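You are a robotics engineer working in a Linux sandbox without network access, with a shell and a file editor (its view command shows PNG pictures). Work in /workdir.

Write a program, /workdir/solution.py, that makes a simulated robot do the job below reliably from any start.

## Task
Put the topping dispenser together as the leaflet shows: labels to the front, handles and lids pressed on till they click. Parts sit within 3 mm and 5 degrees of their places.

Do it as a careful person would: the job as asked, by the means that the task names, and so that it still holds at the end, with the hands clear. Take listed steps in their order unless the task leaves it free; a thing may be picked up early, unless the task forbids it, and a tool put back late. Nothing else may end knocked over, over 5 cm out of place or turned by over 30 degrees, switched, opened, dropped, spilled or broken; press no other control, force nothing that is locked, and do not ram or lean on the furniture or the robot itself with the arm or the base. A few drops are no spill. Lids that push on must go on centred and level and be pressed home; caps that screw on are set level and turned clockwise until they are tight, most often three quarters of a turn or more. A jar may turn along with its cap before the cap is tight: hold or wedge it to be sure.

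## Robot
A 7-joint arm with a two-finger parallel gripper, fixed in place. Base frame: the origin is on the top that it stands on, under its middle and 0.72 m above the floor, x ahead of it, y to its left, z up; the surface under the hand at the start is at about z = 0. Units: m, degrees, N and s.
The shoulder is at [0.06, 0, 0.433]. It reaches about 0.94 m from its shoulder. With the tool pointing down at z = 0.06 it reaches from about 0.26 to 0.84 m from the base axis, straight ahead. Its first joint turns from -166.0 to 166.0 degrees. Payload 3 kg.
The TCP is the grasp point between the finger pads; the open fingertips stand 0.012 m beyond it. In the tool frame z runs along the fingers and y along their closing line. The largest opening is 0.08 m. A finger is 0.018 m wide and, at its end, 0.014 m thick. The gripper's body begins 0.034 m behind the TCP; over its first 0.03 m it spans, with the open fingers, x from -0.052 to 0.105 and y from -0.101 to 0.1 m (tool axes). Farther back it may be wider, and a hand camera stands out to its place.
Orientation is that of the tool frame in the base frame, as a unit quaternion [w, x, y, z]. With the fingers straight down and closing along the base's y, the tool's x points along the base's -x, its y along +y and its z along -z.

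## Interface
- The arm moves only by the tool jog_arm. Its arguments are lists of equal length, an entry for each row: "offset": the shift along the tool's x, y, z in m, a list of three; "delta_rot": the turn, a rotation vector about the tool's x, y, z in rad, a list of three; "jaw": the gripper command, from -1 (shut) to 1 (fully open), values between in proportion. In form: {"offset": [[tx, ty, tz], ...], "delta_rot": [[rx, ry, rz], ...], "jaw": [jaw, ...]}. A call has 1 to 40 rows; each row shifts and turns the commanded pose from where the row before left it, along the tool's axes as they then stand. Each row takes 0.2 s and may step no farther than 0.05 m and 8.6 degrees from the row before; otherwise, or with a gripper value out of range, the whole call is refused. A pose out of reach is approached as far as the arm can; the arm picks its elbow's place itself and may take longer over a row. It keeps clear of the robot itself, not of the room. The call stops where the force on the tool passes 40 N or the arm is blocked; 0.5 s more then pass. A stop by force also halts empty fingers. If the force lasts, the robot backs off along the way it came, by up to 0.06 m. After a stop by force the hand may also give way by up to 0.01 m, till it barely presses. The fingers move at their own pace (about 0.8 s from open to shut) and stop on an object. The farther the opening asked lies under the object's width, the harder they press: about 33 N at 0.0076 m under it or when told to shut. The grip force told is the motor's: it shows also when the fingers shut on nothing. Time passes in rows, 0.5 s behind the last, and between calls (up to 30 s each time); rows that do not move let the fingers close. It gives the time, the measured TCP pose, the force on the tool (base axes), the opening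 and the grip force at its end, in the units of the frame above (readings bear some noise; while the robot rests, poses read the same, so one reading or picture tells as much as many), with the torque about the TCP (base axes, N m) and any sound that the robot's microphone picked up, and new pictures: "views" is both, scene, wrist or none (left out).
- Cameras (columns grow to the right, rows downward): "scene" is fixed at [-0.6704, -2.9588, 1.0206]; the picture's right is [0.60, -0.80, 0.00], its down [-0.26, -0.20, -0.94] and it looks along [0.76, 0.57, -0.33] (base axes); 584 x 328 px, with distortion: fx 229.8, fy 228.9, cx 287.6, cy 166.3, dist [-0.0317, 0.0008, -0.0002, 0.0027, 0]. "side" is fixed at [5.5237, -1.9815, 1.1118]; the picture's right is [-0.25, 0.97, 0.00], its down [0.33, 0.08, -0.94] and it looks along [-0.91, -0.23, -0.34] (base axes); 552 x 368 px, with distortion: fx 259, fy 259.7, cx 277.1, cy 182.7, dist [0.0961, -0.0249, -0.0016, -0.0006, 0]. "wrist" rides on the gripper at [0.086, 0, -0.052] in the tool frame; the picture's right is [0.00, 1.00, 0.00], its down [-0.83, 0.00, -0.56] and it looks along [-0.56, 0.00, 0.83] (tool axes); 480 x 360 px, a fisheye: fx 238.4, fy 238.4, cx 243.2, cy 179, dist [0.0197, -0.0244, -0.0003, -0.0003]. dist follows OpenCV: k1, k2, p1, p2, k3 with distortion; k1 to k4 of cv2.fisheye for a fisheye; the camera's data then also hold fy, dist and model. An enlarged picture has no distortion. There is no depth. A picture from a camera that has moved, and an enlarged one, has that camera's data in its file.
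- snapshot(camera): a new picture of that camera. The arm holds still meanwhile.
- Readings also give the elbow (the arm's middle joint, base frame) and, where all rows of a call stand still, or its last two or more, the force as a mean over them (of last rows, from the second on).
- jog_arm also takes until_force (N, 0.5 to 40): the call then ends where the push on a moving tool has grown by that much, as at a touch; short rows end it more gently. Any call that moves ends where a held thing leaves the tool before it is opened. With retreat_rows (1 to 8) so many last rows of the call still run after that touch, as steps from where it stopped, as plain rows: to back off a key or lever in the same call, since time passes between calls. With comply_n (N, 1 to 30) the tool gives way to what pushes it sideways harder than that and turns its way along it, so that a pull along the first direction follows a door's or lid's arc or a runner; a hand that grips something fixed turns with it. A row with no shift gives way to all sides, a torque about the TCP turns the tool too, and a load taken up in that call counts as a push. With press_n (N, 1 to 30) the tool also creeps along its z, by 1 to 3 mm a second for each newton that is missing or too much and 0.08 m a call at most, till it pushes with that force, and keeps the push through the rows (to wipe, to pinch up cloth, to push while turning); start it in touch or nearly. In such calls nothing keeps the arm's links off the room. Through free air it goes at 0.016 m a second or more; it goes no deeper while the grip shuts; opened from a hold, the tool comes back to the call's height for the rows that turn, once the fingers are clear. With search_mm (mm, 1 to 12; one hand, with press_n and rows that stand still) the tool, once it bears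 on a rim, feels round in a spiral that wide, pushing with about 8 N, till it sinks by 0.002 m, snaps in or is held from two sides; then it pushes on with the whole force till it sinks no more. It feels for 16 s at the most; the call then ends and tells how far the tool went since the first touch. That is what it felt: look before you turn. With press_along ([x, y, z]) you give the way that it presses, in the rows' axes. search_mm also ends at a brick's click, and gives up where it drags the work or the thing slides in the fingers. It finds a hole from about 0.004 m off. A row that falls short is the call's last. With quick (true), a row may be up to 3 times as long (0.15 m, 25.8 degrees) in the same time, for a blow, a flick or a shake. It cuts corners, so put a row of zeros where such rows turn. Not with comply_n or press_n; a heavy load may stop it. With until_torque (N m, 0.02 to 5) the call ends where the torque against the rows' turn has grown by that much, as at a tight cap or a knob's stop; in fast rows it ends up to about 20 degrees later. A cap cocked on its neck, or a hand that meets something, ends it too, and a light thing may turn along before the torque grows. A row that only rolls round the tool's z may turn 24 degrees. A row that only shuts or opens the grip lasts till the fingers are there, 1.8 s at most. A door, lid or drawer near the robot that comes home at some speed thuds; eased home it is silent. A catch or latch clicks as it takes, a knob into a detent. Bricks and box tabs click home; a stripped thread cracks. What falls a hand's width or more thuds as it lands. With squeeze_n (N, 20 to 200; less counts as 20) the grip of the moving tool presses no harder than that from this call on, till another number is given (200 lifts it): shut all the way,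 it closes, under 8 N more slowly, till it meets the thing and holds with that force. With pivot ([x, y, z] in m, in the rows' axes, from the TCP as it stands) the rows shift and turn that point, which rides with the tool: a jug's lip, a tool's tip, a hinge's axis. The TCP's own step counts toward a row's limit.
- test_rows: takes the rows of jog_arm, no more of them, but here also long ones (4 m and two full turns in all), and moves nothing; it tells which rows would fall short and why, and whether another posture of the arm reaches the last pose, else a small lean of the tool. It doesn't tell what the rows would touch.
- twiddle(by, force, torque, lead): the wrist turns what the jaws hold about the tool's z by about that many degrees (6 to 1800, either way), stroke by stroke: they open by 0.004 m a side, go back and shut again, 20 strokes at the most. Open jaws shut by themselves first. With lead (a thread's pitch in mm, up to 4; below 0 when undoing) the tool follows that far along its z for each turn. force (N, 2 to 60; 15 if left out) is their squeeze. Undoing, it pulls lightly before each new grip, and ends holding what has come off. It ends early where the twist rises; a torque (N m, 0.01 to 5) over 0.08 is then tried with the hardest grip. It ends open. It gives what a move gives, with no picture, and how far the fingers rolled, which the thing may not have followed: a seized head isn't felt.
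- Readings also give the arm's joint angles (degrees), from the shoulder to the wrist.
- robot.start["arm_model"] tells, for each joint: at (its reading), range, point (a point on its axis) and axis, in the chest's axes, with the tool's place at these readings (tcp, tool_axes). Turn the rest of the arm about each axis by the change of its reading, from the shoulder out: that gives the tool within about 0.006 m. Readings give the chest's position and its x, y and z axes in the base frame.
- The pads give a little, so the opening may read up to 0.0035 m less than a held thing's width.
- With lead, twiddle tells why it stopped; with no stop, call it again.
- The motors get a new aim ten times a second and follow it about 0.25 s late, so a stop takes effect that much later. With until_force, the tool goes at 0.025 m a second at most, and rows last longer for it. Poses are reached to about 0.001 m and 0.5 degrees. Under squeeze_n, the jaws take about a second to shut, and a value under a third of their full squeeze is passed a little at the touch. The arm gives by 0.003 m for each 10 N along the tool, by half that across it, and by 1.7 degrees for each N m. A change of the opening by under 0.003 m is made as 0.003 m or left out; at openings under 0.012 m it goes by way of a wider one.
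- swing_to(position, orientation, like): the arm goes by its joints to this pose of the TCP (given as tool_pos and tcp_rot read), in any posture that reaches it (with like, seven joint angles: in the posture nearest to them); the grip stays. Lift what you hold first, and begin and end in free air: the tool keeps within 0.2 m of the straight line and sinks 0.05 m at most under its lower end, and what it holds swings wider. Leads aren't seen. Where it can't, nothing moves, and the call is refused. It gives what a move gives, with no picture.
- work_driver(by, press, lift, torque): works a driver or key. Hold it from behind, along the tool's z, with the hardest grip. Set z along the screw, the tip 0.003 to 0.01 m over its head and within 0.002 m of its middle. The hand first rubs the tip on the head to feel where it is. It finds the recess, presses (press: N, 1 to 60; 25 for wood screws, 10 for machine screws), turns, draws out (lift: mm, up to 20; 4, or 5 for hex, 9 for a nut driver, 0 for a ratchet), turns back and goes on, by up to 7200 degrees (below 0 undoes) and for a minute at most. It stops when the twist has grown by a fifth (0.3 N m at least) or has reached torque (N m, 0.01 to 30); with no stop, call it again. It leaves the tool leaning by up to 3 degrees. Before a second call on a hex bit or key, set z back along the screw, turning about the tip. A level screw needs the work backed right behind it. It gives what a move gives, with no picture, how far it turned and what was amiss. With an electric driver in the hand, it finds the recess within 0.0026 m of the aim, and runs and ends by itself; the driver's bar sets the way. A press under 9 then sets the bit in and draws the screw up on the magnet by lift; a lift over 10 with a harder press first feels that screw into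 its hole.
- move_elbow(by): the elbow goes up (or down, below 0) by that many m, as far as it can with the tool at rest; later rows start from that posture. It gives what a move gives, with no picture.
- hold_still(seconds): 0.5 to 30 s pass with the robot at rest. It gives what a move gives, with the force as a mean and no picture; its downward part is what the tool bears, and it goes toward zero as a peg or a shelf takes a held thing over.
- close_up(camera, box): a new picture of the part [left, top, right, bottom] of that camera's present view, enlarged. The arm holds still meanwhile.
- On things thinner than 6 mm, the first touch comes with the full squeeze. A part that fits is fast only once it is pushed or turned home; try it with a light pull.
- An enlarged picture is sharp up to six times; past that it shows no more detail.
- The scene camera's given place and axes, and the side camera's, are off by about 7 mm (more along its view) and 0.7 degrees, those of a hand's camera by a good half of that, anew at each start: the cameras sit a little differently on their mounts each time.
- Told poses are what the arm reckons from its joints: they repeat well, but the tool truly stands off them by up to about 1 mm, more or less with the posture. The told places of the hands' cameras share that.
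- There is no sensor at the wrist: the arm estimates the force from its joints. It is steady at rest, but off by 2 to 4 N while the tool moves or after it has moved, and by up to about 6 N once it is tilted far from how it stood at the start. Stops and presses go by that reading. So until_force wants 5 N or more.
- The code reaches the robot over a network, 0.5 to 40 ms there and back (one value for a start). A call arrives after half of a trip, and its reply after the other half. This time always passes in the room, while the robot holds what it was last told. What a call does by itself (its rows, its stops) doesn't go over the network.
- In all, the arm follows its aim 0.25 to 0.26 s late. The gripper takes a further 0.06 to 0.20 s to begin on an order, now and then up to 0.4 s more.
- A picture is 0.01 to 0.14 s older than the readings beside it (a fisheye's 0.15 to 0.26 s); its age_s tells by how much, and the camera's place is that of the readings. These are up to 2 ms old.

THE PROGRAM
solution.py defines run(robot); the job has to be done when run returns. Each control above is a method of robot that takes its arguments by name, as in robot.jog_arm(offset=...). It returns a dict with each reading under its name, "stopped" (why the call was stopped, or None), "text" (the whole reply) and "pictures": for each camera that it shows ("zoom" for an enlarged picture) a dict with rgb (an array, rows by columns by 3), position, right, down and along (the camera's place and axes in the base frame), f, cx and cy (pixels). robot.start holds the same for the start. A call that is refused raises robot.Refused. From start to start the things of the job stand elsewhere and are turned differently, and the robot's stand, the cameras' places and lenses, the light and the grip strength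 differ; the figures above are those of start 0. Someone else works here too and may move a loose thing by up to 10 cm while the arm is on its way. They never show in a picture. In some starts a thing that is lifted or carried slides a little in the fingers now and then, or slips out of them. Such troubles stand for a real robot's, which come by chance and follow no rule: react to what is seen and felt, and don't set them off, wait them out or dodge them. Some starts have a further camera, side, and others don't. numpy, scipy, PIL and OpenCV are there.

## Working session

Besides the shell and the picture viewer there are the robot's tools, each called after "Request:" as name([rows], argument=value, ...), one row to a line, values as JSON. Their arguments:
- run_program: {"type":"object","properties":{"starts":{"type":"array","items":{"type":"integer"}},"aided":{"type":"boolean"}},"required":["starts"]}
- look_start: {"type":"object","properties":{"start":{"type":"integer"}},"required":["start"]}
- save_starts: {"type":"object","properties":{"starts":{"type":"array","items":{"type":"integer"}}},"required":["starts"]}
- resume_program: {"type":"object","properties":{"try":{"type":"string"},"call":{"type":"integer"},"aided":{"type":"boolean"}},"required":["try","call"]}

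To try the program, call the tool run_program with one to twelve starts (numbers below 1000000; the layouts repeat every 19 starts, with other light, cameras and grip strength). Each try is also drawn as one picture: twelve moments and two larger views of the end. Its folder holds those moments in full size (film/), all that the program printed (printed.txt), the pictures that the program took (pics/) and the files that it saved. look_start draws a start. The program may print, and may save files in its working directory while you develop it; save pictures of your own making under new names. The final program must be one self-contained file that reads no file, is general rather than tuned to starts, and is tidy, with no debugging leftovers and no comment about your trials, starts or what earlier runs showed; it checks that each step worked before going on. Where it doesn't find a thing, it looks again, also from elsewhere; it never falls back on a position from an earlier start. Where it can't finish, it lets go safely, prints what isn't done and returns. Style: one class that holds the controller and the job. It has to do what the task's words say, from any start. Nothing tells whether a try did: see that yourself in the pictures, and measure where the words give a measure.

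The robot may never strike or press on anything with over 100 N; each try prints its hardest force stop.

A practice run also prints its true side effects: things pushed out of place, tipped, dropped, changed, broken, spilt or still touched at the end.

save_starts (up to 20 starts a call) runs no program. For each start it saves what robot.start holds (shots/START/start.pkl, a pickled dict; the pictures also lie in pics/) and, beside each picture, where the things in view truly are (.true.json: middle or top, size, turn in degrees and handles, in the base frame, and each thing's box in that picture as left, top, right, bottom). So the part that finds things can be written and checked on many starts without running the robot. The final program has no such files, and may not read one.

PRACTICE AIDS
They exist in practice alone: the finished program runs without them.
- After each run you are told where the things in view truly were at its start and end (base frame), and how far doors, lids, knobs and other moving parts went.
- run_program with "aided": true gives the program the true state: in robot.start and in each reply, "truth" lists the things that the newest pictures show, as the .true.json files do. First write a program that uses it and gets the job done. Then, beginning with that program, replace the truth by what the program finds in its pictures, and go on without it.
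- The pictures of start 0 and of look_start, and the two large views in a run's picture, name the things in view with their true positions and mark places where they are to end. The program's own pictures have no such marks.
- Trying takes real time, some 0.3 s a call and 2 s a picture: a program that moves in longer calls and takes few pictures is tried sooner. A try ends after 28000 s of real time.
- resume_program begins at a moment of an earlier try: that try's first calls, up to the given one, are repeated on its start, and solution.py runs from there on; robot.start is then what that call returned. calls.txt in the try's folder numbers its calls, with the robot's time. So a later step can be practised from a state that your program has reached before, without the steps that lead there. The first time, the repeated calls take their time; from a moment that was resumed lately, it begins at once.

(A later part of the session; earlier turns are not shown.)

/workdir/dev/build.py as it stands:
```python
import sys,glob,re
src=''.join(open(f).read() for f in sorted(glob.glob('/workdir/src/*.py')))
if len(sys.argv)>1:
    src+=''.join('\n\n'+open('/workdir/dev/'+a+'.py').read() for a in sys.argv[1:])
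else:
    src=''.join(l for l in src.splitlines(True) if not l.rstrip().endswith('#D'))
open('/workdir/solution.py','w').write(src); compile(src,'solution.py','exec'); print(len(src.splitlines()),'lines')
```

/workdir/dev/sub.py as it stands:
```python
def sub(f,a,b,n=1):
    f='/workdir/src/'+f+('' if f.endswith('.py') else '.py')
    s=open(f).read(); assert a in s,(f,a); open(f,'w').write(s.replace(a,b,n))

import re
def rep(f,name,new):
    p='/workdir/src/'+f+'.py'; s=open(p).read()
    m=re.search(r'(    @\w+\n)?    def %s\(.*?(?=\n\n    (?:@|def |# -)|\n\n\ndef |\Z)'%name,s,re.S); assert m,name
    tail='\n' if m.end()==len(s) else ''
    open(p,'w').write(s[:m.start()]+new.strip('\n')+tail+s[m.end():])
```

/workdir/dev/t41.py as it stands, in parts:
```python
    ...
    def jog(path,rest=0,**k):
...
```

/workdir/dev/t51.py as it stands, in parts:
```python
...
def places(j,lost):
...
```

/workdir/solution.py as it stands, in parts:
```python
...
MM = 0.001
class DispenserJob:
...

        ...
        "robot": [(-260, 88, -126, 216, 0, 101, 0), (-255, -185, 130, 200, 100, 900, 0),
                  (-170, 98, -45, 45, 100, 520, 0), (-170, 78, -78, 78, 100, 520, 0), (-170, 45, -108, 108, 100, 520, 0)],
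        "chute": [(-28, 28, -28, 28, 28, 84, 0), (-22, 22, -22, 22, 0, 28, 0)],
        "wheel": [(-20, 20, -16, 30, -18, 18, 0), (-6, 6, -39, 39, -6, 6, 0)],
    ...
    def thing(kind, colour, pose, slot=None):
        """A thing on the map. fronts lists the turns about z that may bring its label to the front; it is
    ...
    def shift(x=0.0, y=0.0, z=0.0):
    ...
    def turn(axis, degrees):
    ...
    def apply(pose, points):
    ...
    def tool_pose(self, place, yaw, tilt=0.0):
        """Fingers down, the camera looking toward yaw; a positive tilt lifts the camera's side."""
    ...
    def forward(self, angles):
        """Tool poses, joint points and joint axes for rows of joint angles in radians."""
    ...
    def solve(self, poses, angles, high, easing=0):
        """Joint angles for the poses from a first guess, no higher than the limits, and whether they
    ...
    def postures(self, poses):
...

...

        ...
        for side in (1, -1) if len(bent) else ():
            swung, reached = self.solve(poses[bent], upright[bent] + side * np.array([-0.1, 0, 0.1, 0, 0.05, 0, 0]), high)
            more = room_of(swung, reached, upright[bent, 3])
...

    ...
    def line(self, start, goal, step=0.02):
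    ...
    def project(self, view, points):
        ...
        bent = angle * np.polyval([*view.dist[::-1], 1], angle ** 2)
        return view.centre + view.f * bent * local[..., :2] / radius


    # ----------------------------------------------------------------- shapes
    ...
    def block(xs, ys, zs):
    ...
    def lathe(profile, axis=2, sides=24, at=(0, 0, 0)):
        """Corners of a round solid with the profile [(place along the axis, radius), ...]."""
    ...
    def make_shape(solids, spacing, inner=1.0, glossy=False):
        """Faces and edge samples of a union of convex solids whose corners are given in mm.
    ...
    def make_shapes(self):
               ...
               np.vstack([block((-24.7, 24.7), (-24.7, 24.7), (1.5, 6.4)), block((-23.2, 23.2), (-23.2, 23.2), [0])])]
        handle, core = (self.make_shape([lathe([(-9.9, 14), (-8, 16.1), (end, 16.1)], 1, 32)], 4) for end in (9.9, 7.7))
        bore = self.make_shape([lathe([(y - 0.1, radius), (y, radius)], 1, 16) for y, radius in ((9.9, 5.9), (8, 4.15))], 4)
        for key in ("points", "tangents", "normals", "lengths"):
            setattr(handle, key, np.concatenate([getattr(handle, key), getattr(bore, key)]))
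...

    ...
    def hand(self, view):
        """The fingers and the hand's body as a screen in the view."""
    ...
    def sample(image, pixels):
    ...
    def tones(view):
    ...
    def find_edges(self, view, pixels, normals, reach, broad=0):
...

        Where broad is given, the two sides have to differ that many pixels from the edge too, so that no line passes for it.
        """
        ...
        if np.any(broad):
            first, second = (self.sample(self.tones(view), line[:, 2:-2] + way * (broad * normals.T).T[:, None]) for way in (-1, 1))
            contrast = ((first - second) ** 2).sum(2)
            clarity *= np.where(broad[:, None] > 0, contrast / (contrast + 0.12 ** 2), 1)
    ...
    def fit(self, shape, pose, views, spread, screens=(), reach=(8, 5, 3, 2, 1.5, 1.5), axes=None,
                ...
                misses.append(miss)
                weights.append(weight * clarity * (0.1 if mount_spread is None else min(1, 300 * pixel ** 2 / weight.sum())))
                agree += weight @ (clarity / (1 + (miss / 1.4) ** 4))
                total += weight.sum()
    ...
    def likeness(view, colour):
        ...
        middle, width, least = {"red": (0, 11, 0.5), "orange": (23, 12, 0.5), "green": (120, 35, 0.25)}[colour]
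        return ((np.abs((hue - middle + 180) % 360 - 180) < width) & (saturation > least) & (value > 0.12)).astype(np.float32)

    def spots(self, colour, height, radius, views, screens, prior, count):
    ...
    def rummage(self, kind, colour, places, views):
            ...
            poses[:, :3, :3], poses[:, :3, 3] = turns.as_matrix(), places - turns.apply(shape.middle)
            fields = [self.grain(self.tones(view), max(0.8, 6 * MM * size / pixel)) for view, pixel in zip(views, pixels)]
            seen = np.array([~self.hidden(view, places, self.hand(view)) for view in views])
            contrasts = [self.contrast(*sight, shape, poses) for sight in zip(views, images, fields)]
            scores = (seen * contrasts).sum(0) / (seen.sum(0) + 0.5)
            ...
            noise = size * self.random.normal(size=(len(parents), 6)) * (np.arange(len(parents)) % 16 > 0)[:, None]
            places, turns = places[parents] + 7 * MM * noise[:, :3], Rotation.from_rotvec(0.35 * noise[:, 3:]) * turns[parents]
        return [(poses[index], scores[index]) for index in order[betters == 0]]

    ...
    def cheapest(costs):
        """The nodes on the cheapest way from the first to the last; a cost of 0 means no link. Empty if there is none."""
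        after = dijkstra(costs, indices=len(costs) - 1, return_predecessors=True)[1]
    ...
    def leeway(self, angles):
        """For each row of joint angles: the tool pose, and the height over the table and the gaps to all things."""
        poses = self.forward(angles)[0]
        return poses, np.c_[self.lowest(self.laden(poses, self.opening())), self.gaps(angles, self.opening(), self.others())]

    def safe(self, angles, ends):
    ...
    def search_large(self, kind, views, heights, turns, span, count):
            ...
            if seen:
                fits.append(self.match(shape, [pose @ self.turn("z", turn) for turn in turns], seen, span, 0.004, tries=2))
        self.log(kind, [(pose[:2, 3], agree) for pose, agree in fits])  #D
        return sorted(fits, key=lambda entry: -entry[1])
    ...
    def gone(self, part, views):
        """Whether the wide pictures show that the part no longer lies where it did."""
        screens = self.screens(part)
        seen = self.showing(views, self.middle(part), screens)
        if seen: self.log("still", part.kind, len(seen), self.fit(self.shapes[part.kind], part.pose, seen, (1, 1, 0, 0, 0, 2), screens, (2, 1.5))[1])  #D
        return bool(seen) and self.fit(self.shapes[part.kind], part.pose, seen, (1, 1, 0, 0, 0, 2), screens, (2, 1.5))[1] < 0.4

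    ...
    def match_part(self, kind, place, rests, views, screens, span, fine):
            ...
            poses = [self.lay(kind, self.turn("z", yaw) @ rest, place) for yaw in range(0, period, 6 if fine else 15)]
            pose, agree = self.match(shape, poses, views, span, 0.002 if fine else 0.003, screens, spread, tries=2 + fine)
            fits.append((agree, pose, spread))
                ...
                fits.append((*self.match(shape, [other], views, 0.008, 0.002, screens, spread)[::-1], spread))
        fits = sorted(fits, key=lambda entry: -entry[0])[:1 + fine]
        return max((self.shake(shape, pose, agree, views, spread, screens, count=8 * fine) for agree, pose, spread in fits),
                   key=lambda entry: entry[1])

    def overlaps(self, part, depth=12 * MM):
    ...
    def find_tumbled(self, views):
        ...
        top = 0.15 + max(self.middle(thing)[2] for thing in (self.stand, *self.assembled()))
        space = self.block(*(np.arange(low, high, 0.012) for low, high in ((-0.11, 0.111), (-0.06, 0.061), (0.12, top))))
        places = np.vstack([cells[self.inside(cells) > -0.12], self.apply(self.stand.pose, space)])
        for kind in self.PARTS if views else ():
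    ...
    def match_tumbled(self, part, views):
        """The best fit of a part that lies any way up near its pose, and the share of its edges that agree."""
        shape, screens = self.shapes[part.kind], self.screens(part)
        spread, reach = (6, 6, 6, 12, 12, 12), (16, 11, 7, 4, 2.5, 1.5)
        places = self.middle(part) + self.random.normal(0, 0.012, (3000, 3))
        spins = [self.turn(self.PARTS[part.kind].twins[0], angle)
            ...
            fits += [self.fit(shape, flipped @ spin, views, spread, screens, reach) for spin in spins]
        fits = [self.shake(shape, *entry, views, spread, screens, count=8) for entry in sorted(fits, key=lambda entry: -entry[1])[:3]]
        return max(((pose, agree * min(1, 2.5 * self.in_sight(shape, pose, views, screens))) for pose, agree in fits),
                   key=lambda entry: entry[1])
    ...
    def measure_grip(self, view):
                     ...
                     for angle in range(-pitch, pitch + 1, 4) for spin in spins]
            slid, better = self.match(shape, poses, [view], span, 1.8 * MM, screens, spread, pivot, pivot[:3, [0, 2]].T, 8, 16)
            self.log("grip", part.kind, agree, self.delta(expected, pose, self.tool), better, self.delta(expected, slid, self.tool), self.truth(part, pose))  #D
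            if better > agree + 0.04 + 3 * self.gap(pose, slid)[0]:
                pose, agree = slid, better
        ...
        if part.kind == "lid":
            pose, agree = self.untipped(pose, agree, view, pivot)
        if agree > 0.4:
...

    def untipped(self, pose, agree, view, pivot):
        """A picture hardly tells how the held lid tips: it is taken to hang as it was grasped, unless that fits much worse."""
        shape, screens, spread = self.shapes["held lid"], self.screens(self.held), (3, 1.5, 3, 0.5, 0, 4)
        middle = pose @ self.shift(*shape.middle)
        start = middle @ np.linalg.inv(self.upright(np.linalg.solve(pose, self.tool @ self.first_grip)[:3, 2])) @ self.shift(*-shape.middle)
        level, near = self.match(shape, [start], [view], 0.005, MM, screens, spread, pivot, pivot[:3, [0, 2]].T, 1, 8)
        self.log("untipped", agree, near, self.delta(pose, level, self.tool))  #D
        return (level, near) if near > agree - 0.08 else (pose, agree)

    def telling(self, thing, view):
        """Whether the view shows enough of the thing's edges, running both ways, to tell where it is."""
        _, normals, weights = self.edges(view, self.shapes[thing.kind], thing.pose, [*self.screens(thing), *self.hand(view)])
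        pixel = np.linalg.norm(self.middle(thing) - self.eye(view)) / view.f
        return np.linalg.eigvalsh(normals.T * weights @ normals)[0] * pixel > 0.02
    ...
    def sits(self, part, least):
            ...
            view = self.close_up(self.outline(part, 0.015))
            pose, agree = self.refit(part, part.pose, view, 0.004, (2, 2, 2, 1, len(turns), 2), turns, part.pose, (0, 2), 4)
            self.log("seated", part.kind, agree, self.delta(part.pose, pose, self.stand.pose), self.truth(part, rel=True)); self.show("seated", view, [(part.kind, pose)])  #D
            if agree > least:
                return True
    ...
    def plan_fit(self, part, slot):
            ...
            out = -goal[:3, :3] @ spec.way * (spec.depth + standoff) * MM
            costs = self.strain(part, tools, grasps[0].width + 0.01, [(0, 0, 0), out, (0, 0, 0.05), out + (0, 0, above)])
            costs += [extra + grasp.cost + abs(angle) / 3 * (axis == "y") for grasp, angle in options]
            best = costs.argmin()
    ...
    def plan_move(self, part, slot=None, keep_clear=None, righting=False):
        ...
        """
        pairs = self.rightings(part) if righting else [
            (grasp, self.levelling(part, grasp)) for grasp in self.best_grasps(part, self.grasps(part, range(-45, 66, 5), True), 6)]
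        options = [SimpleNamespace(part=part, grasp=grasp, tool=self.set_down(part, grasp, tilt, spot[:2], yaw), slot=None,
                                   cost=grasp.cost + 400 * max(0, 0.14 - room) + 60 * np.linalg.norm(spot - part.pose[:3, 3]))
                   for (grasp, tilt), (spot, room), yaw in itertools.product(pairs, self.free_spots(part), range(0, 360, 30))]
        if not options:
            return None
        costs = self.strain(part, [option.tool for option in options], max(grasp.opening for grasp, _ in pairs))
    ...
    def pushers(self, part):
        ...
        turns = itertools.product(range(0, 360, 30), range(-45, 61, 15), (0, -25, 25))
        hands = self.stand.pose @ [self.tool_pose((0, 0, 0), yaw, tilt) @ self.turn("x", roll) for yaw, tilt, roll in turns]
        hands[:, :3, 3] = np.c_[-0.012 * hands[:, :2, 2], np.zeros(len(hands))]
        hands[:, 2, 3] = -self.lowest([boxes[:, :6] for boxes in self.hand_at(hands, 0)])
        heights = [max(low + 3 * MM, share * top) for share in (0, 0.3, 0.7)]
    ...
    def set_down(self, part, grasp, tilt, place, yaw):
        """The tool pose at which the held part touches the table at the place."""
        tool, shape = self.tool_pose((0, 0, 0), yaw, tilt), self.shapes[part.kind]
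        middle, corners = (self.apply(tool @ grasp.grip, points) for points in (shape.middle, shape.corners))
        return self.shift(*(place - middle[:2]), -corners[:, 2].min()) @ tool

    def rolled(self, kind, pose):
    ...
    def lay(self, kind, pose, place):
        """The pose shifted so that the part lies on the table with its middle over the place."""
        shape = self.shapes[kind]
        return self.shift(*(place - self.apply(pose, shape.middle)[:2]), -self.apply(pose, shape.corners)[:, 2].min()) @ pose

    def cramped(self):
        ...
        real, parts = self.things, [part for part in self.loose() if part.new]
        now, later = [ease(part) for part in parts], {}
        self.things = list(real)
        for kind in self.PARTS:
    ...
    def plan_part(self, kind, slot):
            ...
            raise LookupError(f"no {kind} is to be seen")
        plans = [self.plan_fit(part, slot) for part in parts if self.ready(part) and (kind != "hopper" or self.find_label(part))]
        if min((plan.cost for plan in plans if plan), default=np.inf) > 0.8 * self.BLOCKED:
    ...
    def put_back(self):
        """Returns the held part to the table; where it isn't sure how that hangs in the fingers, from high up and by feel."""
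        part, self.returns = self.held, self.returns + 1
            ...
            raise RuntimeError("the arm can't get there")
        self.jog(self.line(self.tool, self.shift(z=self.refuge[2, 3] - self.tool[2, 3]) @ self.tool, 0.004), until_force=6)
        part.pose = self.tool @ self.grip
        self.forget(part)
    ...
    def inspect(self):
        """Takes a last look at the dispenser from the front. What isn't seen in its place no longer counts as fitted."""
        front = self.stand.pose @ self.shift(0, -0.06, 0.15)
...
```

```bash
cd /workdir/dev; export OMP_NUM_THREADS=1; python3 - <<'E'
from sub import *
sub('a_head','''(-170, 98, -45, 45, 100, 520, 0), (-170, 78, -78, 78, 100, 520, 0), (-170''','''(-170, 98, -45, 45, 100, 520, 0), (-170, 78, -78, 78, 100, 520, 0),
                  (-170''')
sub('c_geom','''            swung, reached = self.solve(poses[bent], upright[bent] + side * np.array([-0.1, 0, 0.1, 0, 0.05, 0, 0]), high)''','''            nudge = side * np.array([-0.1, 0, 0.1, 0, 0.05, 0, 0])
            swung, reached = self.solve(poses[bent], upright[bent] + nudge, high)''')
sub('c_geom','''        return view.centre + view.f * bent * local[..., :2] / radius

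''','''        return view.centre + view.f * bent * local[..., :2] / radius
''')
sub('d_shapes','''        handle, core = (self.make_shape([lathe([(-9.9, 14), (-8, 16.1), (end, 16.1)], 1, 32)], 4) for end in (9.9, 7.7))
        bore = self.make_shape([lathe([(y - 0.1, radius), (y, radius)], 1, 16) for y, radius in ((9.9, 5.9), (8, 4.15))], 4)
''','''        handle, core = (self.make_shape([lathe([(-9.9, 14), (-8, 16.1), (end, 16.1)], 1, 32)], 4) for end in (9.9, 7.7))
        bore = self.make_shape([lathe([(9.8, 5.9), (9.9, 5.9)], 1, 16), lathe([(7.9, 4.15), (8, 4.15)], 1, 16)], 4)
''')
sub('e_fit','''Where broad is given, the two sides have to differ that many pixels from the edge too, so that no line passes for it.''','''With broad, the two sides have to differ that many pixels away too, so that no thin line passes for an edge.''')
sub('e_fit','''            first, second = (self.sample(self.tones(view), line[:, 2:-2] + way * (broad * normals.T).T[:, None]) for way in (-1, 1))
''','''            away = (broad[:, None] * normals)[:, None]
            first, second = (self.sample(self.tones(view), line[:, 2:-2] + way * away) for way in (-1, 1))
''')
sub('e_fit','''                weights.append(weight * clarity * (0.1 if mount_spread is None else min(1, 300 * pixel ** 2 / weight.sum())))
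''','''                trust = 0.1 if mount_spread is None else min(1, 300 * pixel ** 2 / weight.sum())
                weights.append(weight * clarity * trust)
''')
sub('f_find','''        return ((np.abs((hue - middle + 180) % 360 - 180) < width) & (saturation > least) & (value > 0.12)).astype(np.float32)
''','''        return np.float32((np.abs((hue - middle + 180) % 360 - 180) < width) & (saturation > least) & (value > 0.12))
''')
sub('f_find','''            fields = [self.grain(self.tones(view), max(0.8, 6 * MM * size / pixel)) for view, pixel in zip(views, pixels)]
''','''            fields = [self.grain(self.tones(view), max(0.8, 6 * MM * size / pixel))
                      for view, pixel in zip(views, pixels)]
''')
sub('f_find','''            places, turns = places[parents] + 7 * MM * noise[:, :3], Rotation.from_rotvec(0.35 * noise[:, 3:]) * turns[parents]
''','''            places = places[parents] + 7 * MM * noise[:, :3]
            turns = Rotation.from_rotvec(0.35 * noise[:, 3:]) * turns[parents]
''')
sub('g_plan','''"""The nodes on the cheapest way from the first to the last; a cost of 0 means no link. Empty if there is none."""''','''"""The nodes on the cheapest way from the first to the last, if there is one. A cost of 0 means no link."""''')
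sub('g_plan','''        poses = self.forward(angles)[0]
        return poses, np.c_[self.lowest(self.laden(poses, self.opening())), self.gaps(angles, self.opening(), self.others())]
''','''        poses, opening = self.forward(angles)[0], self.opening()
        return poses, np.c_[self.lowest(self.laden(poses, opening)), self.gaps(angles, opening, self.others())]
''')
sub('h_look','''                fits.append(self.match(shape, [pose @ self.turn("z", turn) for turn in turns], seen, span, 0.004, tries=2))
''','''                poses = [pose @ self.turn("z", turn) for turn in turns]
                fits.append(self.match(shape, poses, seen, span, 0.004, tries=2))
''')
sub('h_look','''        screens = self.screens(part)
        seen = self.showing(views, self.middle(part), screens)
''','''        shape, screens = self.shapes[part.kind], self.screens(part)
        seen = self.showing(views, self.middle(part), screens)
''')
sub('h_look','''bool(seen) and self.fit(self.shapes[part.kind], part.pose''','''bool(seen) and self.fit(shape, part.pose''')
sub('h_look','''views, span, 0.002 if fine else 0.003, screens, spread, tries=2 + fine)''','''views, span, (3 - fine) * MM, screens, spread, tries=2 + fine)''')
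sub('h_look','''        fits = sorted(fits, key=lambda entry: -entry[0])[:1 + fine]
        return max((self.shake(shape, pose, agree, views, spread, screens, count=8 * fine) for agree, pose, spread in fits),
                   key=lambda entry: entry[1])
''','''        fits = [self.shake(shape, pose, agree, views, spread, screens, count=8 * fine)
                for agree, pose, spread in sorted(fits, key=lambda entry: -entry[0])[:1 + fine]]
        return max(fits, key=lambda entry: entry[1])
''')
sub('h_look','''        space = self.block(*(np.arange(low, high, 0.012) for low, high in ((-0.11, 0.111), (-0.06, 0.061), (0.12, top))))
''','''        space = self.block(*(np.arange(*limits, 0.012) for limits in ((-0.11, 0.111), (-0.06, 0.061), (0.12, top))))
''')
sub('h_look','''count=8) for entry in sorted(fits''','''count=8)
                for entry in sorted(fits''')
sub('h_look','''            slid, better = self.match(shape, poses, [view], span, 1.8 * MM, screens, spread, pivot, pivot[:3, [0, 2]].T, 8, 16)
''','''            slid, better = self.match(shape, poses, [view], span, 1.8 * MM, screens, spread, pivot,
                                      pivot[:3, [0, 2]].T, tries=8, shakes=16)
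''')
rep('h_look','untipped','''
    def untipped(self, pose, agree, view, pivot):
        """A picture hardly tells how the held lid tips: it is taken to hang
        as it was grasped, unless that fits much worse than the pose."""
        shape, screens, spread = self.shapes["held lid"], self.screens(self.held), (3, 1.5, 3, 0.5, 0, 4)
        tip = self.upright(np.linalg.solve(pose, self.tool @ self.first_grip)[:3, 2])
        start = pose @ self.shift(*shape.middle) @ np.linalg.inv(tip) @ self.shift(*-shape.middle)
        level, near = self.match(shape, [start], [view], 0.005, MM, screens, spread, pivot,
                                 pivot[:3, [0, 2]].T, tries=1, shakes=8)
        self.log("untipped", agree, near, self.delta(pose, level, self.tool))  #D
        return (level, near) if near > agree - 0.08 else (pose, agree)
''')
sub('h_look','''        _, normals, weights = self.edges(view, self.shapes[thing.kind], thing.pose, [*self.screens(thing), *self.hand(view)])
''','''        screens = [*self.screens(thing), *self.hand(view)]
        _, normals, weights = self.edges(view, self.shapes[thing.kind], thing.pose, screens)
''')
sub('h_look','''            pose, agree = self.refit(part, part.pose, view, 0.004, (2, 2, 2, 1, len(turns), 2), turns, part.pose, (0, 2), 4)
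''','''            pose, agree = self.refit(part, part.pose, view, 0.004, (2, 2, 2, 1, len(turns), 2), turns,
                                     axes=part.pose, ways=(0, 2), shakes=4)
''')
sub('i_grasp','''            costs = self.strain(part, tools, grasps[0].width + 0.01, [(0, 0, 0), out, (0, 0, 0.05), out + (0, 0, above)])
''','''            path = [(0, 0, 0), out, (0, 0, 0.05), out + (0, 0, above)]
            costs = self.strain(part, tools, grasps[0].width + 0.01, path)
''')
sub('i_grasp','''        pairs = self.rightings(part) if righting else [
            (grasp, self.levelling(part, grasp)) for grasp in self.best_grasps(part, self.grasps(part, range(-45, 66, 5), True), 6)]
        options = [SimpleNamespace(part=part, grasp=grasp, tool=self.set_down(part, grasp, tilt, spot[:2], yaw), slot=None,
                                   cost=grasp.cost + 400 * max(0, 0.14 - room) + 60 * np.linalg.norm(spot - part.pose[:3, 3]))
                   for (grasp, tilt), (spot, room), yaw in itertools.product(pairs, self.free_spots(part), range(0, 360, 30))]
        if not options:
''','''        pairs, options = self.rightings(part) if righting else self.levellings(part), []
        for (grasp, tilt), (spot, room), yaw in itertools.product(pairs, self.free_spots(part), range(0, 360, 30)):
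            cost = grasp.cost + 400 * max(0, 0.14 - room) + 60 * np.linalg.norm(spot - part.pose[:3, 3])
            tool = self.set_down(part, grasp, tilt, spot[:2], yaw)
            options.append(SimpleNamespace(part=part, grasp=grasp, tool=tool, slot=None, cost=cost))
        if not options:
''')
rep('i_grasp','levelling','''
    def levellings(self, part):
        """The easiest grasps, each with the tilt of the tool that brings the part nearest to a way that it can lie."""
        def lean(grasp, tilt):
            pose, axis = self.tool_pose((0, 0, 0), 0, tilt) @ grasp.grip, "xyz".index(self.PARTS[part.kind].twins[0])
            slopes = np.arcsin(np.clip([pose[2, axis], self.rested(part.kind, pose)[2, axis]], -1, 1))
            return np.degrees(np.ptp(slopes)) + abs(tilt - grasp.tilt) / 4

        return [(grasp, min(range(-40, 61, 4), key=lambda tilt: lean(grasp, tilt)) if part.leaning else grasp.tilt)
                for grasp in self.best_grasps(part, self.grasps(part, range(-45, 66, 5), True), 6)]
''')
sub('i_grasp','''        hands = self.stand.pose @ [self.tool_pose((0, 0, 0), yaw, tilt) @ self.turn("x", roll) for yaw, tilt, roll in turns]
''','''        hands = self.stand.pose @ [self.tool_pose((0, 0, 0), yaw, tilt) @ self.turn("x", roll)
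                                   for yaw, tilt, roll in turns]
''')
sub('i_grasp','''        shape = self.shapes[kind]
        return self.shift(*(place - self.apply(pose, shape.middle)[:2]), -self.apply(pose, shape.corners)[:, 2].min()) @ pose
''','''        middle, corners = (self.apply(pose, points) for points in (self.shapes[kind].middle, self.shapes[kind].corners))
        return self.shift(*(place - middle[:2]), -corners[:, 2].min()) @ pose
''')
sub('i_grasp','''        tool, shape = self.tool_pose((0, 0, 0), yaw, tilt), self.shapes[part.kind]
        middle, corners = (self.apply(tool @ grasp.grip, points) for points in (shape.middle, shape.corners))
        return self.shift(*(place - middle[:2]), -corners[:, 2].min()) @ tool
''','''        return self.lay(part.kind, self.tool_pose((0, 0, 0), yaw, tilt) @ grasp.grip, place) @ np.linalg.inv(grasp.grip)
''')
sub('i_grasp','''for part in parts if self.ready(part) and (kind''','''for part in parts
                 if self.ready(part) and (kind''')
sub('j_act','''"""Returns the held part to the table; where it isn't sure how that hangs in the fingers, from high up and by feel."""''','''"""Returns the held part to the table; from high up and by feel if it isn't sure how that hangs."""''')
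sub('j_act','''        self.jog(self.line(self.tool, self.shift(z=self.refuge[2, 3] - self.tool[2, 3]) @ self.tool, 0.004), until_force=6)
''','''        lowered = self.shift(z=self.refuge[2, 3] - self.tool[2, 3]) @ self.tool
        self.jog(self.line(self.tool, lowered, 0.004), until_force=6)
''')
sub('j_act','''"""Takes a last look at the dispenser from the front. What isn't seen in its place no longer counts as fitted."""''','''"""Takes a last look from the front. What isn't seen in its place no longer counts as fitted."""''')
E
cd ..; awk 'length>120 && !/#D$/ {print substr(FILENAME,5,1)":"FNR":"$0}' src/*.py; python3 dev/build.py; python3 -m pyflakes solution.py 2>&1 | head; for m in $(grep -oP "def \K\w+" solution.py); do [ $(grep -cw $m solution.py) -lt 2 ] && echo unused $m; done; python3 dev/build.py dbg sab; cd dev; python3 t41.py 3 | cut -c1-200
```

```text
2151 lines
python3.13: No module named pyflakes
unused __init__
2288 lines
3 CH f1|CH f2 h1|WH f2|mv-ho f2|WH f2|mv-ha f2 h1 c104|HA f2|mv-ha f2 c109|HA f2|HO f2|HO f2|LI f2|LI f1 25s 0.4
```

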